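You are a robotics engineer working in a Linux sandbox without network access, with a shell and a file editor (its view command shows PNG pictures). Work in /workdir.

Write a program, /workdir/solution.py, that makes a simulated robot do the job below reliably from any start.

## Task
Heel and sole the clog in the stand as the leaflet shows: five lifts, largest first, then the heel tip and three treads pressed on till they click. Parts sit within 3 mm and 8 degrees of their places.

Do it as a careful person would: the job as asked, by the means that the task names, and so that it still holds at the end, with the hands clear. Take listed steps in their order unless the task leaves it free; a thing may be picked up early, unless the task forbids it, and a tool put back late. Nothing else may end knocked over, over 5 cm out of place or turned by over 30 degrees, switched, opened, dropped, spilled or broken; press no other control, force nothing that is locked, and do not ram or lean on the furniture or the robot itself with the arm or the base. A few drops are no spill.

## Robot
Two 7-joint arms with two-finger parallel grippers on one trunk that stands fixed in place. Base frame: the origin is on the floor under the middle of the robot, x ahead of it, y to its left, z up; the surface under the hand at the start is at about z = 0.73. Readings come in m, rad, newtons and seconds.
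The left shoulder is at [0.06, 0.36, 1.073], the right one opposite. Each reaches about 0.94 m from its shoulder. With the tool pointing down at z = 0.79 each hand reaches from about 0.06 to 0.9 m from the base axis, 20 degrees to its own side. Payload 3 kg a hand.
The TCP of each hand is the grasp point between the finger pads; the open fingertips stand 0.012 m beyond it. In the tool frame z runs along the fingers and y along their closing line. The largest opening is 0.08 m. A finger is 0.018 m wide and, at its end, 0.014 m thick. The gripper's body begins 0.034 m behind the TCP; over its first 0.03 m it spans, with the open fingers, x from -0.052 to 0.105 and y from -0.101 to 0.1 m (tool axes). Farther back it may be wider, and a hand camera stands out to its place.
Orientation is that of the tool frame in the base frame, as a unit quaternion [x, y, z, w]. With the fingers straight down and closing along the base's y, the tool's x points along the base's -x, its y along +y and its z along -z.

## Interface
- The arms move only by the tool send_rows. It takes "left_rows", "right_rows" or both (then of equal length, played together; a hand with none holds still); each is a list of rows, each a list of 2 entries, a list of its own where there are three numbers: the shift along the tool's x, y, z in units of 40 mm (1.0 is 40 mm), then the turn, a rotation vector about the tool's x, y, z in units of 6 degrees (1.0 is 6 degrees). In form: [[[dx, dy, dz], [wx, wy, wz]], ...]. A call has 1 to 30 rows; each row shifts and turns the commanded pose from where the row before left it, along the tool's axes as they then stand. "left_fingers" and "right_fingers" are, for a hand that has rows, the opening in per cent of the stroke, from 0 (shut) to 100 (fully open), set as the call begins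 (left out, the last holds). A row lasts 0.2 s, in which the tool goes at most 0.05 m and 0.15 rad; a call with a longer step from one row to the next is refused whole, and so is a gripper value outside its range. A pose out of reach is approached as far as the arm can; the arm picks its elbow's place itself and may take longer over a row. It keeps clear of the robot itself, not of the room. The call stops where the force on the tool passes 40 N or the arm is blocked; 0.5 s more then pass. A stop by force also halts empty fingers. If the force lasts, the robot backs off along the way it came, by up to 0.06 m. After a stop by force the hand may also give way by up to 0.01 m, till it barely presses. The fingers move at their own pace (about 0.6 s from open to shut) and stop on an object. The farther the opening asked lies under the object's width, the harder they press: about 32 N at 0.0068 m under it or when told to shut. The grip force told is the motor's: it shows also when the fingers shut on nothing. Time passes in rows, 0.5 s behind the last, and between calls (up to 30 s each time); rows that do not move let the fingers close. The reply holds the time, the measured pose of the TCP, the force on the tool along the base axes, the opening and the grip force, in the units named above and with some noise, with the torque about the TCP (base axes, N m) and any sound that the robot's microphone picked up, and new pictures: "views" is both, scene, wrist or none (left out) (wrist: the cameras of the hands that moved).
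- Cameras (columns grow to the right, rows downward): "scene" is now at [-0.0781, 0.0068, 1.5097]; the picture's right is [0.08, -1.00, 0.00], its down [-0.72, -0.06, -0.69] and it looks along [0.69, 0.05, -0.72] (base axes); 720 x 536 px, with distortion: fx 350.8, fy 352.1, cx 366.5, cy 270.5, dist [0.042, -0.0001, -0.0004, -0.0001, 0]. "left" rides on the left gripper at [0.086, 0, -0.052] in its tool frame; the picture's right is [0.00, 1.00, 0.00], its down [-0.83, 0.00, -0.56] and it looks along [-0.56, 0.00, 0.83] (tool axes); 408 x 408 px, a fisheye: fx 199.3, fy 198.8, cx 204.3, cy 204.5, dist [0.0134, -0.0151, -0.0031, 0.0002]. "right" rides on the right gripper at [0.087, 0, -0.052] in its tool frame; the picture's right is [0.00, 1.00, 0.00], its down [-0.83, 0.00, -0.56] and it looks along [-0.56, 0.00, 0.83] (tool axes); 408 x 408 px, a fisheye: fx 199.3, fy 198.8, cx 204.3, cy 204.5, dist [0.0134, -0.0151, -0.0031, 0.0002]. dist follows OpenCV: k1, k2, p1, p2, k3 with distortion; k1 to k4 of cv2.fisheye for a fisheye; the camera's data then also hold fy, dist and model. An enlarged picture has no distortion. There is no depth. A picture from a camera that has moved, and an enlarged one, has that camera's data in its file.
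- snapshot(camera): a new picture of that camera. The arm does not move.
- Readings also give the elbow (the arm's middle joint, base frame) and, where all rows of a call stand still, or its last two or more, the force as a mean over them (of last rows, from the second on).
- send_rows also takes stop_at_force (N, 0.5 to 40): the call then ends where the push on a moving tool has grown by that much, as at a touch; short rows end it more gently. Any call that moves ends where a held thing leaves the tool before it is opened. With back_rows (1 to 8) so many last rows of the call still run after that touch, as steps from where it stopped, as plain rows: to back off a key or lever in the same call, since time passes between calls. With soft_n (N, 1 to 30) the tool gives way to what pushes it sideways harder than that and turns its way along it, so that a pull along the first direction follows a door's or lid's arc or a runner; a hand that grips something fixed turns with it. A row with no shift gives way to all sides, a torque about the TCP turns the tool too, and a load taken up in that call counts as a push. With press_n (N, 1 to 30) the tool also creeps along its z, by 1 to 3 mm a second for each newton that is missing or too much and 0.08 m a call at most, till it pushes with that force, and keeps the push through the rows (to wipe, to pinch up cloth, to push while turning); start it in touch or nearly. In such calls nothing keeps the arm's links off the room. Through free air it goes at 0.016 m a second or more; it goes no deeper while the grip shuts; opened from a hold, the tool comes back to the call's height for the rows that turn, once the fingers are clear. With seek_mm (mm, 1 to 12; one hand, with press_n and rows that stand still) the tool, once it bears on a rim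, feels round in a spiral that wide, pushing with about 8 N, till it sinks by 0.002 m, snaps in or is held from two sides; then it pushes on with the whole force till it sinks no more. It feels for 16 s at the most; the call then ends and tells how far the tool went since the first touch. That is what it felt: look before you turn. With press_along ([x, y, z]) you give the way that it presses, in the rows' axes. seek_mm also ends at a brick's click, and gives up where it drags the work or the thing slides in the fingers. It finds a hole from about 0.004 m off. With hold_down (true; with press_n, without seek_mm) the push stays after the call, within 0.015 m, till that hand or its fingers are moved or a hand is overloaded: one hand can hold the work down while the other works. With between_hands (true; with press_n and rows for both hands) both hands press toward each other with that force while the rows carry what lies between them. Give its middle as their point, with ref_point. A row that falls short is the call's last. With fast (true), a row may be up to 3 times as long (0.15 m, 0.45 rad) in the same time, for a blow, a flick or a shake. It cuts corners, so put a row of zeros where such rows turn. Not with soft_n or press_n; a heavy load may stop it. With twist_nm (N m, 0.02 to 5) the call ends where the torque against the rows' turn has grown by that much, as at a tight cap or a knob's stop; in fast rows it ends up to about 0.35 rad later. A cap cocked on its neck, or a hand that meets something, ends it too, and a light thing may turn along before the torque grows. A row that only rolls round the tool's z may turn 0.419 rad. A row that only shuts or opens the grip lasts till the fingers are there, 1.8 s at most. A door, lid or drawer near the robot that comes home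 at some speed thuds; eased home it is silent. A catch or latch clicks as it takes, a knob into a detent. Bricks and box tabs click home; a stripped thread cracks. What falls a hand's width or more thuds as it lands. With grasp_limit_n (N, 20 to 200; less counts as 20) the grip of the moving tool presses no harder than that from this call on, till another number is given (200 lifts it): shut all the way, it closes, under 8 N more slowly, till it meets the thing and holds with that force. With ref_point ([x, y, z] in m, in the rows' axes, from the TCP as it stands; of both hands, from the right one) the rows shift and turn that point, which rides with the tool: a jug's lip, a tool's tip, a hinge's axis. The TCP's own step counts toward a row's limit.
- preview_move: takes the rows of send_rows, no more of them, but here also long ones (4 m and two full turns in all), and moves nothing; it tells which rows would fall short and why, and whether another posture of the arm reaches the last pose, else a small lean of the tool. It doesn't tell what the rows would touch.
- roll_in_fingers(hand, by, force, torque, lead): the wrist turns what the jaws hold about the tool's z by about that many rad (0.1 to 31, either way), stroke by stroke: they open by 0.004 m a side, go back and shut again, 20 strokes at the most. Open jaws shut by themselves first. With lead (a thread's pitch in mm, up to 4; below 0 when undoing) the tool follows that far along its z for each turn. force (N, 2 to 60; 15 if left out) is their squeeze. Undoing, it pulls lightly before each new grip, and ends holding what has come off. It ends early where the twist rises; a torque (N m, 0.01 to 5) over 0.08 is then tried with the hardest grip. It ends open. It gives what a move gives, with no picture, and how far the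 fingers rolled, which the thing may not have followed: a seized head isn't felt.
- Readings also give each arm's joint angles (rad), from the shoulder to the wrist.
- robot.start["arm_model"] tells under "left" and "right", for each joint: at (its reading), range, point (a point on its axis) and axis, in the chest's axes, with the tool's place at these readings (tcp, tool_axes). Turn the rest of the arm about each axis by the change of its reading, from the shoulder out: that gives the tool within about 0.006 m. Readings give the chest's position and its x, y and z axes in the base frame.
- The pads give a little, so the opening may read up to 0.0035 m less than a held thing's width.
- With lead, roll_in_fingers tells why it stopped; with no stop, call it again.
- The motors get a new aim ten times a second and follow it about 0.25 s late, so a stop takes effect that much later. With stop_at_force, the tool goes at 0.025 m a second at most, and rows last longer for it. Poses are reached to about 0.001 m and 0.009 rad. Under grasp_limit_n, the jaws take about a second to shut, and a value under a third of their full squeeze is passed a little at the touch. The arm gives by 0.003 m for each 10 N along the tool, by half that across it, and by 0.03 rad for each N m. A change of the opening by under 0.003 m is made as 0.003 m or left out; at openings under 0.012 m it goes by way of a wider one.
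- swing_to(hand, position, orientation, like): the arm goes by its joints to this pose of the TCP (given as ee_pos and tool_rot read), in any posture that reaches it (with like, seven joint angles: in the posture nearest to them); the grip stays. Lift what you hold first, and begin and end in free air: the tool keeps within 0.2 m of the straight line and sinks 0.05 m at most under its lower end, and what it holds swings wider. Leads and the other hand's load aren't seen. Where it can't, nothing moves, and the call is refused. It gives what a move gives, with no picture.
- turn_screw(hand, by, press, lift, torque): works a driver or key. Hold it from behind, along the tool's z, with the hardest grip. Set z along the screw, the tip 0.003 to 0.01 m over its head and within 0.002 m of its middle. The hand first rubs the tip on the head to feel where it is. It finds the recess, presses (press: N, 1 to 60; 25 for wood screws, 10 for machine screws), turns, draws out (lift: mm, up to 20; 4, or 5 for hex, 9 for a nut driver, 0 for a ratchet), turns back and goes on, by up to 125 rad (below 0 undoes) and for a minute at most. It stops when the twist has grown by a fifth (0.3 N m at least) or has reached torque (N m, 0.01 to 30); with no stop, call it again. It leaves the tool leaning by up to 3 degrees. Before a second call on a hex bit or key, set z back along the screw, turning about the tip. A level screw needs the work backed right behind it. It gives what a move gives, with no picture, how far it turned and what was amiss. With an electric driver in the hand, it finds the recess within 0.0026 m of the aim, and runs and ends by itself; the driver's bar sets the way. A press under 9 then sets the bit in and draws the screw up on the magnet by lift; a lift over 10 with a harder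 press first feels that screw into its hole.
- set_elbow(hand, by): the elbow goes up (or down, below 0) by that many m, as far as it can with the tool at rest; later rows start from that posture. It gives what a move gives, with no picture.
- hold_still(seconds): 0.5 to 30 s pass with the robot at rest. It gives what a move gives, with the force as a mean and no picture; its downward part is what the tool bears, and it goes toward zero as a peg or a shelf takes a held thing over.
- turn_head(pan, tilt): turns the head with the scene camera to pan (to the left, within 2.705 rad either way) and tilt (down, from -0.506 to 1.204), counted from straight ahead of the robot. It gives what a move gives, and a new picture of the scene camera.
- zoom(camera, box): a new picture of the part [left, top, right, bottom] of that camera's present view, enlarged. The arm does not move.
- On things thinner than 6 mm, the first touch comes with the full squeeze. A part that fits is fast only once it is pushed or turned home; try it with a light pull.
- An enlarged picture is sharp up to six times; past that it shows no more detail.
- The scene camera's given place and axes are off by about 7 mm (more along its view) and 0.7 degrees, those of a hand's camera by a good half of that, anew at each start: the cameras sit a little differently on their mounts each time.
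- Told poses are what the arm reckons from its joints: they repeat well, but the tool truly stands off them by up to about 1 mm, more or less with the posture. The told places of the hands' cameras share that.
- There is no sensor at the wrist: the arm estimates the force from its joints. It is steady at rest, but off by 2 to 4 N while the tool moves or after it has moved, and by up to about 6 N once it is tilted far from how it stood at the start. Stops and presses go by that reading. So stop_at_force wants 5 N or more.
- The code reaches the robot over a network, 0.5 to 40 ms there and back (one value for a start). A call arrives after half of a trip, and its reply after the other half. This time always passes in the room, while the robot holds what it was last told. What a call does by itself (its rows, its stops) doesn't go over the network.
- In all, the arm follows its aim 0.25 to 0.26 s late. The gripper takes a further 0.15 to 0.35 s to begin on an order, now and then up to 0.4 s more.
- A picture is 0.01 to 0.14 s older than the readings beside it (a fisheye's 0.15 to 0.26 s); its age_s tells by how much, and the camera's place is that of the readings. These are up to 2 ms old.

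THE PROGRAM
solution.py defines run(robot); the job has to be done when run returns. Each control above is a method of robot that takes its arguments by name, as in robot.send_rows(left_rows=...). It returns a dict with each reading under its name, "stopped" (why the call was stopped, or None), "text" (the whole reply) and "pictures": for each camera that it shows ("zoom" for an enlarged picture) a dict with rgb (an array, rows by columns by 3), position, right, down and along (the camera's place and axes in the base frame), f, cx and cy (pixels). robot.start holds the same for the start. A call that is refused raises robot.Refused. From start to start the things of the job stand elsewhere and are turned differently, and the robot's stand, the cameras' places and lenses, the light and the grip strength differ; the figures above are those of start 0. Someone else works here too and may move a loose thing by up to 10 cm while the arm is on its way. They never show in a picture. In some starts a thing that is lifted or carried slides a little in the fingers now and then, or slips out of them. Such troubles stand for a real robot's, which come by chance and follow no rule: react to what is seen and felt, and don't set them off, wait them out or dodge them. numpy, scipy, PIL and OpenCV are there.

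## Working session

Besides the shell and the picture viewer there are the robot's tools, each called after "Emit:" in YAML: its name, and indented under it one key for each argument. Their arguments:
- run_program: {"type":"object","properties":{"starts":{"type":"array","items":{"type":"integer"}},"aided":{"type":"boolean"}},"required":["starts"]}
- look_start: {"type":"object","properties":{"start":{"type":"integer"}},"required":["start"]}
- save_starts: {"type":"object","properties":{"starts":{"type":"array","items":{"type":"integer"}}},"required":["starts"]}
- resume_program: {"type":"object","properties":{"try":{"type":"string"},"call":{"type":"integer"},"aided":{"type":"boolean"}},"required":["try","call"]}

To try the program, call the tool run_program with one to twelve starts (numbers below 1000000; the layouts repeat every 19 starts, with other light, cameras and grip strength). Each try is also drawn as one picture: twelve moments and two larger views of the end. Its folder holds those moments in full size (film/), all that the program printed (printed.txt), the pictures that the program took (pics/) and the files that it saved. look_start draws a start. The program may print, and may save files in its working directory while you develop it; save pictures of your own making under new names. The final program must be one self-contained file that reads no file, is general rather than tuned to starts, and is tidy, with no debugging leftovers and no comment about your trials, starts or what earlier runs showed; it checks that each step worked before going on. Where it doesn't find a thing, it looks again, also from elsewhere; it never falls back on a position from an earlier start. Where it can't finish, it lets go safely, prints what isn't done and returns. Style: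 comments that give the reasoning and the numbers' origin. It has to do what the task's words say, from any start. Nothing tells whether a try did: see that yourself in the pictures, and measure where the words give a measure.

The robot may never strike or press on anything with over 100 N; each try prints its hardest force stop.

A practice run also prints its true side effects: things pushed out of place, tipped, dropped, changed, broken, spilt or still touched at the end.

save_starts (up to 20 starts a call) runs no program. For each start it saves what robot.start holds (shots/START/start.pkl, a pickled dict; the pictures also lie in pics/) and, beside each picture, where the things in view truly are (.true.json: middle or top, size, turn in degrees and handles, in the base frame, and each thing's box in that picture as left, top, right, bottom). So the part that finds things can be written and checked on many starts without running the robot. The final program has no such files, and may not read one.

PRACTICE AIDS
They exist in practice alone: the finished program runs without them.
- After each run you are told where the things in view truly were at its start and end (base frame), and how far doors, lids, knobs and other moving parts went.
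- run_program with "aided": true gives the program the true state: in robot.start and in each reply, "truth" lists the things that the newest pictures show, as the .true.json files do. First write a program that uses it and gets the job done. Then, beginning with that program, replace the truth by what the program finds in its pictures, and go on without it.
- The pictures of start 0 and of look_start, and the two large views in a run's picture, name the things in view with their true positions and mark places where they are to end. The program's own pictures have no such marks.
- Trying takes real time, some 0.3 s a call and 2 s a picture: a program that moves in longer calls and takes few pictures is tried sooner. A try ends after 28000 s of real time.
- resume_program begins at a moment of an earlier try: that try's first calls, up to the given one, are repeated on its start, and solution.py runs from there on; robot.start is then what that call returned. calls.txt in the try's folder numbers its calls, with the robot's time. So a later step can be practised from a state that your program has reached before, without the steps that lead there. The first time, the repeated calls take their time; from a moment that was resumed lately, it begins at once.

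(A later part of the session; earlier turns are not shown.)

```bash
cd /workdir; cat src/d_arm.py src/e_bench.py
```

```text
# ---------------------------------------------------------------------------------------------
# The arms
# ---------------------------------------------------------------------------------------------

ROW_MM, ROW_DEGREES, ROWS_PER_CALL = 40.0, 6.0, 30      # units and limit of send_rows
STILL = [[0.0, 0.0, 0.0], [0.0, 0.0, 0.0]]
LOWER_HALF = unit(box(*[np.linspace(-2.5, 2.5, 11)] * 2, (-1,)))        # of a ball


class Arm:
    """One arm with its hand camera. It keeps track of the pose that it has been commanded to."""

    def __init__(self, robot, side):
        self.robot, self.side = robot, side
        self.outward = 1 if side == "left" else -1
        self.reading = robot.start
        self.lens = robot.start["pictures"][side]
        self.aim = self.tool
        self.clicked = False                    # set when a click is heard while this arm moves
        self.told_mount = inverse(self.tool) @ camera_pose(self.lens)
        self.mount = self.told_mount
        shoulder = np.add(robot.start["chest position"], robot.start["arm_model"][side]["point"][0])
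        self.shoulder = 1000 * shoulder

    @property
    def tool(self):
        matrix = np.eye(4)
        matrix[:3, :3] = Rotation.from_quat(self.reading[self.side + "_tool_rot"]).as_matrix()
        matrix[:3, 3] = 1000 * np.array(self.reading[self.side + "_ee_pos"])
        return matrix

    @property
    def opening(self):
        return 1000 * self.reading[self.side + "_grip_width"]

    def wrist(self, tool):
        """Where the last joint but one is: 207 mm up the tool and 88 mm toward the shoulder."""
        along = tool[:3, 2]
        offset = self.shoulder - (tool[:3, 3] - 207 * along)
        return tool[:3, 3] - 207 * along + 88 * unit(offset - (offset @ along) * along)

    def stretch(self, tool):
        return np.linalg.norm(self.wrist(tool) - self.shoulder)

    def forearm(self, tool):
        """Points on the underside of the forearm, with the elbow up. It bulges on its inner side."""
        wrist, span = self.wrist(tool), self.stretch(tool)
        # Upper arm and forearm are 327 and 393 mm long; the forearm is cranked by 12 degrees.
        dip = 12 + np.degrees(np.arccos(min(1.0, (span ** 2 + 393 ** 2 - 327 ** 2) / (2 * span * 393))))
        ahead = apply(pose(0, 0, 0, *dip * unit(np.cross(UP, wrist - self.shoulder))), (wrist - self.shoulder) / span)
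        aside = self.outward * unit(np.cross(tool[:3, 2], ahead))
        return np.concatenate([wrist - back * ahead + out * aside + radius * LOWER_HALF for back, out, radius in (
            (0, -10, 55), (0, 30, 55), (0, 70, 55), (70, 80, 38), (130, 75, 38), (210, 15, 65), (290, 0, 62))])

    def twist(self, tool):
        """The last joint's angle, counted from the middle of its range of 164 degrees each way."""
        bearing = np.degrees(np.arctan2(*(tool[:3, 3] - self.shoulder)[1::-1]))
        return wrap(self.outward * (yaw_of(tool) - 180 - bearing) + 45)

    def reaches(self, tool):
        # preview_move puts the limit at a stretch of 720 mm.
        return self.stretch(tool) < 714 and abs(self.twist(tool)) < 150

    def rows_through(self, poses, step, turn):
        rows, here = [], self.aim
        for there in poses:
            shift, spin = np.split(difference(here, there), 2)
            count = int(np.ceil(max(np.linalg.norm(shift) / step, np.linalg.norm(spin) / turn, 1e-6)))
            for done in range(count):
                axes = pose(0, 0, 0, *spin * done / count)[:3, :3]
                rows.append([(shift @ axes / count / ROW_MM).tolist(), (spin / count / ROW_DEGREES).tolist()])
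            here = there
        return rows

    def previews_well(self, *poses):
        """Whether the robot itself finds the poses in reach, one after the other."""
        path = self.turning_path(self.aim, poses[0], 90, 1000) + list(poses[1:])
        reply = self.robot.preview_move(**{self.side + "_rows": self.rows_through(path, 1000, 120)})
        return "fall short" not in reply["text"]

    def send(self, rows, opening=None, **options):
        if opening is not None:
            options[self.side + "_fingers"] = float(np.clip(100 * opening / STROKE, 0, 100))
        self.reading = self.robot.send_rows(**{self.side + "_rows": rows}, **options)
        self.clicked |= "snap" in str(self.reading.get("heard"))
        return self.reading

    def move(self, *poses, step=40.0, **options):
        """Go through the poses and come to rest. False if a force or a lost load stopped the arm."""
        for _ in range(3):
            # Pictures are up to 0.26 s old, and the tool creeps for a second after its last row.
            rows = self.rows_through(poses, step, 7.5) + [STILL] * 4
            for first in range(0, len(rows), ROWS_PER_CALL):
                if self.send(rows[first:first + ROWS_PER_CALL], **options)["stopped"]:
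                    self.aim = self.tool
                    return False
            distance, angle = apart(poses[-1], self.tool)
            if distance < 4.0 and angle < 2.0:
                # Friction leaves the tool a little off its aim; leaning the reckoned aim toward
                # the reading keeps it from drifting without copying that noise.
                self.aim = poses[-1] @ pose(*0.25 * difference(poses[-1], self.tool))
                return True
            self.aim, poses = self.tool, poses[-1:]
        raise Trouble(f"the {self.side} arm falls short of its goal")

    def feel(self, goal, step):
        """Move by short rows until something is touched. True if nothing was."""
        # The force reading is off by up to 4 N in motion.
        return self.move(goal, step=step, stop_at_force=8.0)

    def press(self, force, **options):
        """Push straight down for a while."""
        down = -self.tool[2, :3]
        self.send([STILL] * 10, press_n=force, press_along=down.tolist(), **options)
        self.aim = self.tool

    def press_till_click(self):
        # Push fits take up to 30 N.
        for force in (20, 30):
            if not self.clicked:
                self.press(force)

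    def settle(self, target):
        """Work off what friction has left between the tool and the target."""
        for _ in range(3):
            error = difference(self.tool, target)
            if np.linalg.norm(error[:3]) < 0.4 and np.linalg.norm(error[3:]) < 0.5:
                break
            self.move(self.aim @ pose(*0.8 * error))

    def grip(self, opening):
        self.send([STILL] * 6, opening)

    def look(self):
        return View(self.robot.snapshot(camera=self.side)["pictures"][self.side], self)

    def look_at(self, points, margin=8.0):
        """An enlarged view of the points and margin mm round them."""
        camera = self.tool @ self.mount
        pixels = project(self.lens, camera, points)
        size = self.lens["rgb"].shape[0]
        margin *= self.lens["f"] / np.linalg.norm(np.mean(points, axis=0) - camera[:3, 3])
        # Under a sixth of the picture shows no more detail; over two thirds it is too skewed.
        side = int(np.clip(np.ptp(pixels, axis=0).max() + 2 * margin, size / 6, size / 1.5))
        corner = np.clip((pixels.min(axis=0) + pixels.max(axis=0) - side) / 2, 0, size - side)
        left, top = corner.astype(int).tolist()
        reply = self.robot.zoom(camera=self.side, box=[left, top, left + side, top + side])
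        return View(reply["pictures"]["zoom"], self)

    def turning_path(self, start, end, turn=20.0, step=80.0):
        """Poses from start to end that take the last joint the way round that its range allows."""
        swing = self.outward * (self.twist(end) - self.twist(start))
        swing += wrap(yaw_of(end) - yaw_of(start) - swing)
        rest = difference(pose(yaw=swing) @ start, end)[3:]
        count = int(max(abs(swing) / turn, apart(start, end)[0] / step)) + 1
        poses = []
        for share in np.arange(1, count + 1) / count:
            between = pose(yaw=share * swing) @ start @ pose(0, 0, 0, *share * rest)
            between[:3, 3] = (1 - share) * start[:3, 3] + share * end[:3, 3]
            poses.append(between)
        return poses




# ---------------------------------------------------------------------------------------------
# The bench: where the mat, the clog and the parts are, and how high everything stands
# ---------------------------------------------------------------------------------------------

CELL = 2.5
GRID_X, GRID_Y = np.arange(150, 1150, CELL), np.arange(-850, 850, CELL)
GRID = plane_grid(np.eye(4), GRID_X, GRID_Y, TABLE_Z + MAT_THICK / 2)
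GRID_SHAPE = (len(GRID_X), len(GRID_Y))

LIKELY, SEEN = 0.3, 0.6             # scores of a fit; the grain of wood or a shadow gets about 0.2
LYING = (10, 10, 1.0, 1, 1, 10)     # how far a part may lie off a guess: x, y, z and three turns


def disc(radius):
    return cv2.getStructuringElement(cv2.MORPH_ELLIPSE, (2 * int(round(radius / CELL)) + 1,) * 2)


def cells_of(points):
    cells = np.round((points - GRID[0])[:, :2] / CELL).astype(int)
    return np.clip(cells, 0, np.subtract(GRID_SHAPE, 1))


def heights_of(solids):
    """The top of the highest of some (solid, pose) over each cell of the grid; 0 where none is."""
    heights = np.zeros(GRID_SHAPE, np.float32)
    for solid, where in solids:
        cells = cells_of(apply(where, solid.corners))
        window = tuple(slice(low, high + 1) for low, high in zip(cells.min(axis=0), cells.max(axis=0)))
        places = GRID.reshape(*GRID_SHAPE, 3)[window]
        tops = solid.top(where, places.reshape(-1, 3)[:, :2]).reshape(places.shape[:2])
        heights[window] = np.maximum(heights[window], tops)
    return heights


def on_grid(view):
    """A view's colours where it would see the bare bench."""
    return sample(view.lab, view.project(GRID).reshape(*GRID_SHAPE, 2))


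def find_mat(view):
    """Roughly, the rectangle that is most teal inside and least around; None if there is none."""
    lab = on_grid(view)
    teal = (lab[..., 1] < -2.0) & (lab[..., 2] < 8) & view.sees(GRID).reshape(GRID_SHAPE)
    inner = tuple((2 * MAT.half[::-1] / CELL).astype(int))
    outer = tuple(((2 * MAT.half[::-1] + 80) / CELL).astype(int))
    best = (0.25, None)
    for yaw in range(-90, 90, 3):
        turn = cv2.getRotationMatrix2D((len(GRID_Y) / 2, len(GRID_X) / 2), -yaw, 1)
        turned = cv2.warpAffine(teal.astype(np.float32), turn, GRID_SHAPE[::-1])
        within, around = (cv2.boxFilter(turned, -1, size, normalize=False, borderType=cv2.BORDER_CONSTANT)
                          for size in (inner, outer))
        _, score, _, cell = cv2.minMaxLoc((1.5 * within - 0.5 * around) / np.prod(inner))
        if score > best[0]:
            column, row = cv2.invertAffineTransform(turn) @ [*cell, 1]
            best = (score, pose(GRID_X[0] + row * CELL, GRID_Y[0] + column * CELL, TABLE_Z + MAT_THICK, yaw=yaw))
    return best[1]


class Relief:
    """How high things stand all over the bench, to keep the hand off them."""

    def __init__(self, heights):
        self.heights = heights
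        self.grown = {margin: cv2.dilate(heights, disc(margin)) for margin in (2.5, 5.0, 10.0)}

    def depth(self, points, margin):
        """How far points would have to rise to be clear of all within margin of them."""
        return np.max(self.grown[margin][tuple(cells_of(points).T)] - points[:, 2])

    def clash(self, tool, opening, roomy=False, shut_to=np.inf):
        """How far the hand would have to rise from this pose to be clear, also while it shuts."""
        gaps = [opening, *np.arange(opening, min(shut_to, opening), -20)[1:]]
        finger = np.concatenate([FINGER_POINTS + [0, gap / 2, 0] for gap in gaps])
        return max(0.0, self.depth(apply(tool, np.r_[finger, finger * [1, -1, 1]]), 5.0 if roomy else 2.5) + 1.0,
                   self.depth(apply(tool, HAND_POINTS), 10.0 if roomy else 5.0) + 3.0)

    def admits(self, arm, tool):
        """Whether an arm reaches a pose with its forearm clear."""
        return arm.reaches(tool) and self.depth(arm.forearm(tool), 10.0) < -8


class Bench:
    """All that is known of the bench."""

    def __init__(self):
        self.mat = self.clog = self.sample = None
        self.mounted = []
        self.spots = []                         # where something lies: {part: (pose, score)} each
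        self.bare = np.zeros(GRID_SHAPE, bool)  # cells seen to bear nothing, or only a part
        self.pale = np.zeros(GRID_SHAPE, int)   # views that show a cell pale, less those that show it bare

    @property
    def unmounted(self):
        return [part for part in PARTS if part not in self.mounted]

    @property
    def loose(self):
        """The likeliest way to share the spots among the parts: {part: pose}."""
        parts = self.unmounted
        scores = np.array([[spot.get(part, (None, 0.0))[1] for part in parts] for spot in self.spots])
        pairs = zip(*linear_sum_assignment(scores.reshape(len(self.spots), len(parts)), maximize=True))
        return {parts[column]: self.spots[row][parts[column]][0] for row, column in pairs
                if scores[row, column] > LIKELY}

    def ground(self, points):
        return self.mat[2, 3] - MAT_THICK * (MAT.beyond(self.mat, points) > 0)

    def rest(self, part, where, nudge=0.0):
        """How a part lies at this place and heading: flat, or from the mat's edge to the table.

        It rests on the facet, under its weight, of the hull of the ground below its rim. With
        nudge, its weight is taken to act that much nearer to the low side."""
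        flat = pose(*where[:2, 3], yaw=yaw_of(where))
        rim, weight = apply(flat, part.rim), apply(flat, part.centroid)
        rim[:, 2] = self.ground(rim)
        weight[:2] += nudge * unit(np.sum((rim - weight)[:, :2] * (rim[:, 2:].mean() - rim[:, 2:]), axis=0))
        planes = ConvexHull(np.r_[rim, [weight]]).equations
        planes = planes[planes[:, 2] > 0.5]
        plane = planes[np.argmin(-(planes @ [*weight[:2], 0, 1]) / planes[:, 2])]
        height = -(plane @ [*where[:2, 3], 0, 1]) / plane[2]
        return pose(*where[:2, 3], height, *np.degrees(np.cross(UP, plane[:3]))) @ pose(yaw=yaw_of(where))

    def stacked(self):
        """The mounted parts, as blockers."""
        return [(part.solid, self.clog @ part.seat, 1.0) for part in self.mounted]

    def blockers(self):
        """Both clogs with all that is on them."""
        return [(solid, self.clog, 1.5) for solid in CLOG.body + CLOG.stand] + self.stacked() \
            + [(solid, self.sample, 1.5) for solid in SAMPLE.body if self.sample is not None]

    # -- finding things ------------------------------------------------------------------------

    def chart(self, overviews, views):
        """Find the mat's edges, the finished clog, the bare ground and the parts."""
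        rough = find_mat(overviews[0])
        rough = at_height(self.mat if rough is None else rough, self.clog[2, 3])
        self.mat, _ = fit(MAT, rough, views, (20, 20, 0.05, 0.02, 0.02, 5), self.blockers(), (25, 12, 6, 3, 2))
        self.find_sample(overviews, views)
        self.spots = []
        for view in views:
            self.note_bare(view)
        self.find_parts(views, self.mat[:3, 3], np.inf)

    def guesses(self, shape, views):
        """Likely poses of a clog on the mat, best first: lying along it, then turned any way."""
        along = [yaw_of(self.mat) + side + off for side in (90, -90) for off in range(-9, 10, 3)]
        for yaws in (along, range(0, 360, 3)):
            hits = [search(view, [shape], pose(*tile), 30, yaws, 3.0)[0]
                    for tile in plane_grid(self.mat, np.arange(-120, 121, 60), np.arange(-300, 301, 60))
                    for view in views if view.sees(tile[None])[0]]
            yield [where for _, _, where in sorted(hits, key=lambda hit: -hit[0])]

    def find_clog(self, arm, views):
        """Find the clog in the first of an arm's views, and calibrate its camera on all of them."""
        uncalibrated = arm.mount
        for guesses in self.guesses(CLOG, views[:1]):
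            for guess in guesses[:5]:
                self.clog, score = calibrate(arm, views, guess, ())
                if score > 0.62:
                    return True
                arm.mount = uncalibrated
        return False

    def find_sample(self, overviews, views):
        """Find the finished clog. If that fails, it remains as ground that was never seen bare."""
        self.sample = None
        for guesses in self.guesses(SAMPLE, overviews):
            guesses = [guess for guess in guesses if apart(guess, self.clog)[0] > 90][:20]
            fits = [fit(SAMPLE, guess, self.best_views(views, guess[:3, 3] + 50 * UP, 5),
                        (10, 10, 0.3, 0.2, 0.2, 5), self.blockers(), (6, 4, 2.5)) for guess in guesses]
            where, score = max(fits, key=lambda result: result[1])
            if score > 0.55:
                self.sample = where
                return

    def best_views(self, views, place, count):
        """The views that show a place largest, most from above and least hidden."""
        ring = circle(place + 5 * UP, 35, np.arange(0, 360, 30))[0]
        blockers = self.blockers()
        worth = [view.sees(ring, blockers).mean() ** 2 * view.scale(place) * unit(view.eye - place)[2] ** 2
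                 for view in views]
        return [views[index] for index in np.argsort(worth)[::-1][:count] if worth[index] > 0.08]

    def match(self, part, views, near, radius):
        """The best fit of a part lying within radius of a pose: (pose, score)."""
        blockers = self.blockers()
        hits = search(views[0], [part], near, radius, range(0, 360, 10), 1.5, blockers)
        # A tread looks much the same either way round, and a part that is about to tip over the
        # mat's edge may lie flat or not.
        turned = next(hit for hit in hits if apart(hit[2], hits[0][2])[1] > 150)
        guesses = []
        for (score, _, where), nudge in itertools.product((hits[0], turned), (-4, 4)):
            sight = views[0].eye - where[:3, 3]
            rise = self.rest(part, where, nudge)[2, 3] - where[2, 3]
            guess = self.rest(part, pose(*sight * rise / sight[2]) @ where, nudge)
            if score > hits[0][0] - 0.15 and all(apart(guess, other)[1] > 2 for other in guesses):
                guesses.append(guess)
        return max((fit_part(part, guess, views, LYING, blockers) for guess in guesses), key=lambda result: result[1])

    def identify(self, views, near, radius):
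        return {part: self.match(part, views, near, radius) for part in self.unmounted}

    def find_parts(self, views, centre, radius):
        """Search the bench within radius of centre, and note the spots where a part may lie."""
        blockers, leaflet = self.blockers(), self.leaflet()
        frames = [pose(*place[:2], self.ground(place[None])[0]) for place in
                  plane_grid(self.mat, np.arange(-330, 271, 60), np.arange(-540, 541, 60))]
        # Parts that hang over the mat's edge slope by 7 to 23 degrees.
        frames += [self.mat @ pose(*place, *14 * along) for place, along in zip(MAT.rim[::7], MAT.tangents[::7])]
        hits = []
        for frame in frames:
            if np.linalg.norm(frame[:2, 3] - centre[:2]) < radius:
                for view in self.best_views(views, frame[:3, 3], 2):
                    found = search(view, self.unmounted, frame, 30, range(0, 360, 15), 2.0, blockers)
                    hits += [(score * contrast(part, where, [view], blockers), where)
                             for score, part, where in found[:12]
                             if score > 0.4 and not leaflet[tuple(cells_of(where[None, :3, 3])[0])]]
        places = []
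        for _, where in sorted(hits, key=lambda hit: -hit[0]):
            if len(places) < len(self.unmounted) + 5 and all(apart(where, other)[0] > 25 for other in places):
                places.append(where)
        for where in places:
            if best := self.best_views(views, where[:3, 3], 3):
                self.forget(where)
                self.spots.append(self.identify(best, where, 12))

    def forget(self, where):
        """Strike out what was thought to lie at this place."""
        self.spots = [spot for spot in self.spots
                      if apart(max(spot.values(), key=lambda entry: entry[1])[0], where)[0] > 22]

    def confirm(self, part, where):
        """Note a part that has been seen from close by. This outweighs every guess."""
        self.forget(where)
        self.spots = [spot for spot in self.spots if set(spot) != {part}] + [{part: (where, 3.0)}]
        self.bare |= cv2.dilate(heights_of([(part.solid, where)]), disc(8)) > 0

    # -- what stands in the hand's way ---------------------------------------------------------

    def note_bare(self, view):
        """Note where a view shows the colour of the mat or the table that belongs there."""
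        lab = on_grid(view).reshape(-1, 3)
        hue = lab[:, 1:] / (lab[:, :1] + 16)                # the same in light and shade
        beyond, seen = MAT.beyond(self.mat, GRID), view.sees(GRID)
        seen[seen] = ~hidden(view.eye, GRID[seen], view.blockers + self.blockers())
        in_front = GRID[:, 0] < self.mat[0, 3]
        samples = [hue[seen & (beyond < -5)], hue[seen & in_front & (beyond > 5) & (beyond < 150)]]
        if min(map(len, samples)) < 500:
            return
        mat, table = (np.median(colours, axis=0) for colours in samples)
        odd = np.linalg.norm(hue - np.where(beyond[:, None] < 0, mat, table), axis=1) / np.linalg.norm(mat - table)
        bare = seen & (odd < 0.45)
        # The brown pictures on the leaflet are islands.
        patches = cv2.connectedComponents(bare.reshape(GRID_SHAPE).astype(np.uint8))[1]
        bare = np.isin(patches, np.unique(patches.ravel()[bare & (in_front | (beyond < 12))]))
        self.bare |= bare
        self.pale += (seen & ~in_front & (beyond > 5) & (np.linalg.norm(hue, axis=1) < 0.2)).reshape(GRID_SHAPE)
        self.pale -= bare

    def leaflet(self):
        """The cells from the foot of the leaflet on: the only pale, wide thing behind the mat."""
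        pale = cv2.morphologyEx((self.pale > 0).astype(np.uint8), cv2.MORPH_OPEN, np.ones((2, 40)))
        return np.maximum.accumulate(pale, axis=0) > 0

    def relief(self, without=None):
        loose = self.loose
        fixed = [blocker[:2] for blocker in self.blockers()] + [(solid, self.clog) for solid in CLOG.pins]
        known = heights_of(fixed + [(part.solid, where) for part, where in loose.items()])
        unknown = ~self.bare & (cv2.dilate(known, disc(8)) == 0)
        unknown = cv2.morphologyEx(unknown.astype(np.uint8), cv2.MORPH_OPEN, disc(5)) > 0
        # The leaflet leans back at 63 degrees and is 265 mm high; nothing else reaches 90 mm.
        leaflet = self.leaflet()
        heights = self.ground(GRID).reshape(GRID_SHAPE) + np.where(
            leaflet, np.minimum(2.0 * CELL * leaflet.cumsum(axis=0) + 10, 275), 90 * unknown)
        if without in loose:
            known = heights_of(fixed + [(part.solid, where) for part, where in loose.items() if part is not without])
        return Relief(np.maximum(heights, known).astype(np.float32))

    def free_places(self):
        """Level places with room for the fingers and the hand all round, nearest to the clog first."""
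        def room(blocked):
            return CELL * cv2.distanceTransform((~blocked).astype(np.uint8), cv2.DIST_L2, 5)

        raised = self.relief().heights - self.ground(GRID).reshape(GRID_SHAPE)
        mat_edge = abs(MAT.beyond(self.mat, GRID)).reshape(GRID_SHAPE) < CELL
        free = (room((raised > 1) | mat_edge) > 62) & (room(raised > 30) > 125)
        places = GRID.reshape(*GRID_SHAPE, 3)[::8, ::8][free[::8, ::8]]
        places[:, 2] = self.ground(places)
        return places[np.argsort(np.linalg.norm(places - self.clog[:3, 3], axis=1))]
```

```bash
cd /workdir; cat src/f_job.py
```

```text
# ---------------------------------------------------------------------------------------------
# The job
# ---------------------------------------------------------------------------------------------

TRAVEL_Z = TABLE_Z + 160            # a carried part then clears the finished heel by 40 mm
TIP_GAP = 2.5                       # the fingertips stay this far above a part's underside
RELEASE = 8.0                       # the fingers open by this much to let go
EMPTY = 15.0                        # jaws that shut to less hold nothing: no part is under 26 mm
OBLIQUE, DETOUR = 15, 30            # costs of a grip that isn't square, and of having to grip anew


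def raised(matrix, by):
    return pose(z=by) @ matrix


@functools.cache
def grips(part):
    """Ways to take a part: (cost, the tool's pose in the part's frame, the width between the jaws).

    Only square grips will do to mount it. Where there is no room for one, any grip that friction
    holds will do to bring it into the open."""
    ways = [(2 * index, hand_down(x, 0, 0, yaw)) for index, (x, yaw) in enumerate(part.grips)]
    ways += [(OBLIQUE + abs(aside), hand_down(*part.centroid, yaw) @ pose(x=aside))
             for yaw in range(0, 360, 5) for aside in (0, -5, 5, -10, 10)]
    result = []
    for cost, frame in ways:
        rim, outward = apply(inverse(frame), part.rim), part.outward @ frame[:3, :3]
        between = np.flatnonzero(abs(rim[:, 0]) < 9)
        touched = between[[rim[between, 1].argmin(), rim[between, 1].argmax()]]
        # Where the edge of a pad bears on a slanting side, it tends to squeeze the part out.
        slant = np.max(np.degrees(np.arcsin(abs(outward[touched, 0]))) * (abs(rim[touched, 0]) > 7.4))
        if slant < 22:
            width = np.ptp(rim[abs(rim[:, 0]) < 11, 1])
            for lean in (0, 10, -10, 20, -20, 30, 40, 50):
                lowest = FINGER_TIP * np.cos(np.radians(lean)) + 9 * np.sin(np.radians(abs(lean)))
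                grip = raised(frame @ pose(y=rim[touched, 1].mean(), about_y=lean), lowest + TIP_GAP)
                result.append((cost + slant / 2 * (cost >= OBLIQUE) + 0.6 * abs(lean), cost < OBLIQUE, grip, width))
    return result


def is_square(part, grip):
    return any(abs(wrap(yaw_of(grip) - yaw)) < 6 and np.hypot(grip[0, 3] - x, grip[1, 3]) < 8 for x, yaw in part.grips)


def beside(tool):
    """The pose from which the camera sees, past the held part, the posts that it is to go on."""
    return at_height(pose(*-45 * unit(tool[:3, 0] * [1, 1, 0])) @ tool, TRAVEL_Z)


class Cobbler:
    """Works through the job with one arm at a time."""

    def __init__(self, robot):
        self.robot = robot
        self.arms = [Arm(robot, "left"), Arm(robot, "right")]
        self.arm = self.arms[0]                 # the one at work; the other is parked
        self.bench = Bench()
        self.grip = None                        # the tool's pose in the frame of the part it holds
        self.lost_at = None                     # where a part slipped out, till it is looked for

    # -- getting about -------------------------------------------------------------------------

    def go(self, *poses):
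        if not self.arm.move(*poses):
            raise Trouble(self.arm.reading["stopped"])

    def rise(self):
        if self.arm.aim[2, 3] < TRAVEL_Z - 2:
            self.go(at_height(self.arm.aim, TRAVEL_Z))

    def travel(self, goal):
        """Rise and cross over to a pose, drawing back from the leaflet if the hand must turn near it."""
        self.rise()
        arm, relief = self.arm, self.bench.clog is not None and self.bench.relief()
        for back in (pose(x=-distance) for distance in (0, 80, 160)):
            route = [back @ arm.aim] + arm.turning_path(back @ arm.aim, back @ goal) + [goal]
            if not relief or all(relief.clash(tool, STROKE) == 0 for tool in route[1:-2]):
                break
        self.go(*route)

    def park(self):
        """Draw the hand back in front of its shoulder, out of the other's way and of the head's view."""
        self.travel(hand_down(380, 480 * self.arm.outward, TABLE_Z + 270, 180))

    def use(self, arm):
        if arm is not self.arm:
            self.park()
            self.arm = arm

    def overlook(self, place, z=TRAVEL_Z, heading=None):
        """Bring a hand camera as nearly over a place as can be."""
        relief, options = self.bench.relief(), []
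        for arm, yaw, back, lean in itertools.product(self.arms, range(0, 360, 30), (80, 40, 0), (0, 20)):
            tool = hand_down(*place[:2], z, yaw) @ pose(x=-back, about_y=lean)
            turn = arm.twist(tool) - arm.twist(arm.aim) if heading is None else 5 * wrap(yaw - heading)
            cost = abs(turn) / 10 - back / 2 + lean + arm.stretch(tool) / 8 + 15 * (arm is not self.arm)
            if arm.reaches(tool):
                options.append((cost, arm, tool))
        for _, arm, tool in sorted(options, key=lambda option: option[0]):
            if relief.clash(tool, STROKE, roomy=True) == 0:
                self.use(arm)
                return self.travel(tool)
        raise Trouble("no hand gets over that place")

    # -- looking -------------------------------------------------------------------------------

    def find_mat(self):
        for pan, tilt in ((0.0, 0.8), (0.5, 0.8), (-0.5, 0.8), (0.0, 0.5), (0.0, 1.1)):
            mat = find_mat(View(self.robot.turn_head(pan=pan, tilt=tilt)["pictures"]["scene"]))
            if mat is not None:
                return mat
        raise Trouble("the mat is not to be seen")

    def tour(self, arm, shift):
        """Views of an arm's half of the mat: an overview, two from the front, two from behind the clog."""
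        self.use(arm)
        views = []
        for x, y, z, yaw in ((-60, 60, 1040, 180), (-150, 130, 950, 180), (-150, 360, 950, 180),
                             (-10, 360, 950, 0), (-10, 110, 950, 0)):
            tool = self.bench.mat @ hand_down(x + shift, arm.outward * (y + shift), z - self.bench.mat[2, 3], yaw)
            while arm.stretch(tool) > 695:
                tool = pose(*5 * unit((arm.shoulder - tool[:3, 3]) * [1, 1, 0])) @ tool
            if arm.reaches(tool):
                self.travel(tool)
                views.append(arm.look())
        find_pads(arm, views)
        return views

    def survey(self, shift=0.0):
        """Calibrate both hand cameras and find everything afresh."""
        bench = self.bench
        if bench.mat is None:
            bench.mat = self.find_mat()
        right, left = (self.tour(arm, shift) for arm in self.arms[::-1])
        if bench.clog is None:
            if not (bench.find_clog(self.arms[0], left) or bench.find_clog(self.arms[1], right)):
                bench.mat = bench.clog = None
                raise Trouble("the clog is not to be seen")
        for arm, views in ((self.arms[1], right), (self.arms[0], left)):
            bench.clog, _ = calibrate(arm, views, bench.clog, bench.stacked())
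        bench.chart(left[:1] + right[:1], left + right)

    def look_round(self, place):
        """Look at the bench round a place from three sides."""
        views = []
        for heading in (180, 300, 60):
            self.overlook(place, TRAVEL_Z + 70, heading)
            views.append(self.arm.look())
            self.bench.note_bare(views[-1])
        self.bench.find_parts(views, place, 190)

    def inspect(self, part):
        """See from close by what lies where this part is thought to. True if it is the part."""
        bench = self.bench
        near = bench.loose[part]
        self.overlook(near[:3, 3])
        view = self.arm.look_at(apply(near, box((-38, 38), (-38, 38), (5,))), 0)
        fits = bench.identify([view], near, 12)
        found = max(fits, key=lambda candidate: fits[candidate][1])
        DBG('inspect',part.name,{p.name:round(f[1],2) for p,f in fits.items() if f[1]>.25},fits[found][0],view,found)
        bench.forget(near)
        if fits[found][1] > SEEN:
            bench.confirm(found, fits[found][0])
        return found is part and fits[found][1] > SEEN

    def locate(self, part):
        """Find a part: where it was seen, then round the place where it was last, then everywhere."""
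        bench = self.bench
        last = self.lost_at if self.lost_at is not None else bench.loose[part][:3, 3] if part in bench.loose else None
        searches = [] if self.lost_at is not None else [lambda: None]
        if last is not None:
            searches.append(lambda: self.look_round(last))
        self.lost_at = None
        for search in searches + [self.survey]:
            search()
            while part in bench.loose:
                if self.inspect(part):
                    return
        raise NotFound("it is not to be seen")

    def find_posts(self, part):
        """Measure anew where the clog is, as this arm sees it in this posture, round a part's posts."""
        bench, arm = self.bench, self.arm
        window = box(part.seat[0, 3] + np.array([-32, 32]), (-36, 36), (part.seat[2, 3], PIN_TOP))
        view = arm.look_at(apply(bench.clog, window), 0)
        blockers = bench.stacked() + [(part.solid, view.tool @ inverse(self.grip), 2.0)]
        clog, score = fit(CLOG, bench.clog, [view], (2, 2, 0.4, 0.1, 0.1, 0.5), blockers)
        DBG('posts',part.name,(difference(bench.clog,clog).round(2),round(score,2)),clog,view,CLOG)
        if score < 0.5:
            raise Trouble("the clog is not where it was")
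        bench.clog = clog

    def measure_grip(self, part, widely=True):
        """See how the part really sits in the fingers. False if that is not clear."""
        arm = self.arm
        view = arm.look_at(apply(arm.tool @ inverse(self.grip), part.solid.corners), 9)
        if arm.opening < EMPTY:
            raise Trouble("it is not in the fingers")
        grip, score = fit_held(part, view, self.grip, widely)
        DBG('grip',part.name,(difference(inverse(self.grip),inverse(grip)).round(2),round(score,2),round(arm.opening,1)),view.tool@inverse(grip),view,part)
        if score > SEEN:
            self.grip = grip
        return score > SEEN

    # -- picking up and setting down -----------------------------------------------------------

    def seating(self, arm, part, grip, width, relief):
        """The tool's pose for letting go of a part on the clog; None if this grip won't do."""
        tool = self.bench.clog @ part.seat @ grip
        if tilt_of(tool) > 14 or not is_square(part, grip) or not (arm.reaches(tool) and arm.reaches(beside(tool))):
            return None
        # The palm meets the pins before the first lifts are down. They slide the rest of the way.
        rise = relief.clash(tool, width + RELEASE)
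        return raised(tool, rise) if rise <= (PIN_TOP - THICK - part.seat[2, 3] if part.holes else 2.5) else None

    def plans(self, part, where):
        """The grasps that have room, best first: (cost, arm, grip, opening, shift along the jaws).

        With the jaws wider, the hand can stand to one side; they then draw the part to their middle."""
        relief = self.bench.relief(without=part)
        untried = sorted(((cost + abs(aside) / 2 + 12 * (not roomy) + DETOUR * (not square), square, grip, width, aside, roomy)
                          for cost, square, grip, width in grips(part)
                          for aside in (0, -8, 8, -16, 16) for roomy in (True, False)), key=lambda way: way[0])
        found = []
        for cost, square, grip, width, aside, roomy in untried:
            # The cost of a way can only grow when it is tried, so no later one beats these.
            found.sort(key=lambda plan: plan[0])
            while found and found[0][0] <= cost:
                yield found.pop(0)
            tool, opening = where @ grip @ pose(y=aside), width + 2 * abs(aside) + (11 if roomy else 7)
            if opening > STROKE or not (arms := [arm for arm in self.arms if relief.admits(arm, tool)]):
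                continue
            # About half the part's thickness must stay between the pads.
            if (rise := relief.clash(tool, opening, roomy, width)) <= 3.0:
                grip = inverse(where) @ raised(where @ grip, rise)
                for arm in arms:
                    detour = square and self.seating(arm, part, grip, width, relief) is None
                    found.append((cost + 3 * rise + DETOUR * detour + 3 * (arm is not self.arm)
                                  + max(0, arm.stretch(tool) - 670) / 4, arm, grip, opening, aside))
        yield from sorted(found, key=lambda plan: plan[0])

    def pick(self, part):
        bench = self.bench
        self.locate(part)
        where = bench.loose[part]
        for _, arm, grip, opening, aside in itertools.islice(self.plans(part, where), 30):
            stance = grip @ pose(y=aside)
            if arm.previews_well(at_height(where @ stance, TRAVEL_Z), where @ stance):
                break
        else:
            self.look_round(where[:3, 3])
            raise Trouble("there is no room for the hand round it")
        DBG('plan',part.name,(arm.side,'cost',round(_),'yaw',round(yaw_of(grip)),'tilt',round(tilt_of(grip)),round(opening),aside,grip[:3,3].round(1)))
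        self.use(arm)
        arm.grip(opening)
        self.travel(at_height(where @ stance, TRAVEL_Z))
        if not arm.feel(raised(where @ stance, 22), 5.0):
            raise Trouble("the hand met something on its way down")
        # A last look, for someone may have moved it meanwhile.
        view = arm.look_at(apply(where, part.solid.corners))
        seen, score = fit_part(part, where, [view], (3, 3, 0.7, 1.5, 1.5, 5), bench.blockers())
        DBG('last',part.name,(difference(where,seen).round(2),round(score,2)),seen,view,part)
        if score < 0.5 or apart(where, seen)[0] > 5:
            raise Trouble("it has moved")
        tool = pose(*(seen - where)[:3, 3]) @ where @ pose(yaw=difference(where, seen)[5]) @ stance
        if not (arm.feel(raised(tool, 14), 4.0) and arm.feel(tool, 2.0)) and arm.tool[2, 3] > tool[2, 3] + 3:
            raise Trouble("the fingers met something beside it")
        arm.grip(0)
        if arm.opening < EMPTY:
            raise Trouble("the fingers shut on nothing")
        self.grip = inverse(seen) @ arm.tool @ pose(y=-aside)
        SQ(part,self.grip,arm)
        bench.forget(where)
        self.go(raised(arm.aim, 20))
        self.rise()
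        self.measure_grip(part)

    def let_go(self):
        self.arm.grip(self.arm.opening + RELEASE + 2)
        self.grip = None
        self.rise()

    def set_down(self, part):
        """Lay the held part flat in an open place, where it can be taken with a square grip."""
        arm, relief = self.arm, self.bench.relief()
        heading = yaw_of(arm.tool @ inverse(self.grip))
        for place, turn in itertools.product(self.bench.free_places(), (0, 45, -45, 90, -90)):
            where = pose(*place, yaw=heading + turn)
            tool = where @ self.grip
            if relief.admits(arm, tool) and (rise := relief.clash(tool, arm.opening + RELEASE)) < 15 \
                    and next(self.plans(part, where), [DETOUR])[0] < DETOUR:
                break
        else:
            raise Trouble("there is no free place to lay it")
        DBG('setdown',part.name,(place,turn,rise))
        self.travel(at_height(tool, TRAVEL_Z))
        if arm.feel(raised(tool, rise + 12), 5.0):
            arm.feel(raised(tool, rise), 1.5)
        if arm.opening < EMPTY:
            raise Trouble("it is not in the fingers")
        self.bench.confirm(part, where)
        self.let_go()

    # -- mounting ------------------------------------------------------------------------------

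    def mount(self, part, seek):
        """Put the held part on its posts and let go. False if its grip does not allow that."""
        arm, bench, relief = self.arm, self.bench, self.bench.relief()
        over = (PIN_TOP if part in HEEL_PARTS else STUD_TOP) - part.seat[2, 3]

        def lifted(by):
            return raised(bench.clog @ part.seat @ self.grip, by)

        def goal():
            return self.seating(arm, part, self.grip, arm.opening, relief)

        def on_top():
            # The posts' tapered ends go 3.5 mm or more into a socket before they bind.
            return arm.tool[2, 3] > lifted(over - 2.2)[2, 3] and not arm.clicked

        if goal() is None:
            return False
        self.travel(beside(lifted(0)))
        if not self.measure_grip(part):
            return False
        self.find_posts(part)
        if goal() is None:
            return False
        self.go(at_height(lifted(0), TRAVEL_Z), lifted(over + 8))
        if not self.measure_grip(part, widely=False):
            raise Trouble("it has shifted in the fingers")
        if (end := goal()) is None:
            return False
        self.go(lifted(over + 2.5))
        arm.settle(lifted(over + 2.5))
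        arm.clicked = False
        arm.feel(lifted(over - 6), 1.2)
        DBG('touch',part.name,(difference(lifted(0),arm.tool).round(2),over,arm.clicked))
        if on_top() and seek:
            arm.press(10, seek_mm=5)
            DBG('seek',part.name,(difference(lifted(0),arm.tool).round(2),arm.reading['text'][:300]))
        if on_top():
            raise Trouble("it sits on top of its posts")
        if part.holes:
            arm.feel(at_height(arm.aim, end[2, 3] + 0.5), 3.0)
        else:
            arm.press_till_click()
        DBG('down',part.name,(difference(lifted(0),arm.tool).round(2),arm.clicked,arm.reading[arm.side+'_ft_force']))
        if arm.opening < EMPTY:
            raise Trouble("it is not in the fingers")
        self.let_go()
        return True

    def seen_on_seat(self, part):
        """How far the part is off its place on the clog (six numbers); None if it is not there."""
        seat = self.bench.clog @ part.seat
        view = self.arm.look_at(apply(seat, part.solid.corners), 12)
        fits = [fit(part, raised(seat, z), [view], (1, 1, 2, 2, 2, 3), reaches=reaches)
                for z in (0, 3, 6, 10, 15) for reaches in ((1.2, 0.8, 0.8), (3.0, 2.0, 1.2, 0.8))]
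        where, score = max(fits, key=lambda result: result[1] - 0.01 * apart(seat, result[0])[0])
        DBG('seat',part.name,(difference(seat,where).round(2),round(score,2)),where,view,part)
        return difference(seat, where) if score > SEEN else None

    def press_home(self, part):
        """Press a part down with the fingertips; on a lift they stand either side of the pins."""
        arm = self.arm
        stances = [self.bench.clog @ part.seat @ hand_down(2 * (part in HEEL_PARTS), 0, THICK + FINGER_TIP, yaw) for yaw in (0, 180)]
        tool = min(stances, key=lambda stance: abs(arm.twist(stance)))
        arm.grip(14 if part.holes else 0)
        self.travel(at_height(tool, TRAVEL_Z))
        if arm.feel(raised(tool, 15), 4.0):
            arm.feel(raised(tool, -1), 1.5)
        if part.holes:
            arm.press(10)
        else:
            arm.press_till_click()
        DBG('pressed',part.name,(difference(tool,arm.tool).round(2),arm.clicked))
        self.rise()
        arm.grip(60)

    def secure(self, part):
        """Make sure that a part is home: by its click, or, for a lift, by where it lies."""
        for pressed in (False, True):
            off = self.seen_on_seat(part)
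            # The task allows 3 mm and 8 degrees; the picture is good to a third of that.
            lies_well = off is not None and np.linalg.norm(off[:3]) < 2.2 and np.linalg.norm(off[3:]) < 5
            if self.arm.clicked or lies_well and (part.holes or pressed):
                return
            if pressed or off is None or np.linalg.norm(off[:2]) > 3:
                self.lost_at = (self.bench.clog @ part.seat)[:3, 3]
                raise Trouble("it is not on its place")
            self.press_home(part)

    def recover(self):
        """After a mishap: keep what is still held, or else open the hand, and get clear."""
        if self.grip is not None:
            self.arm.grip(0)
            if self.arm.opening < EMPTY:
                self.grip, self.lost_at = None, self.arm.tool[:3, 3]
                DBG('LOST','',self.lost_at.round())
        if self.grip is None:
            self.arm.grip(max(self.arm.opening, 30))
        self.rise()

    def fit_on(self, part):
        """Fetch a part and put it on, in as many tries as it reasonably takes."""
        mishaps = 0
        for _ in range(12):
            try:
                if self.grip is None:
                    self.pick(part)
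                    mishaps = 0
                if mishaps < 3 and self.mount(part, seek=mishaps > 0):
                    self.secure(part)
                    self.bench.mounted.append(part)
                    return
                self.set_down(part)
            except NotFound:
                raise
            except Trouble as trouble:
                print(f"{part.name}: {trouble}; trying again")
                mishaps += 1
                self.recover()
        raise Trouble("it could not be put on")

    def work(self):
        for self.arm in self.arms:
            self.park()
        for part in PARTS:
            try:
                self.fit_on(part)
            except Trouble as trouble:
                print(f"{part.name}: {trouble}")
                if self.grip is not None:
                    self.set_down(part)
                break
        self.park()


def run(robot):
    cobbler = Cobbler(robot)
    try:
        cobbler.work()
    except (Trouble, robot.Refused) as trouble:
        print("Stopped:", trouble)
    left = ", ".join(part.name for part in cobbler.bench.unmounted)
    print("Not done: " + left if left else "Done: all nine parts are on the clog.")
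```

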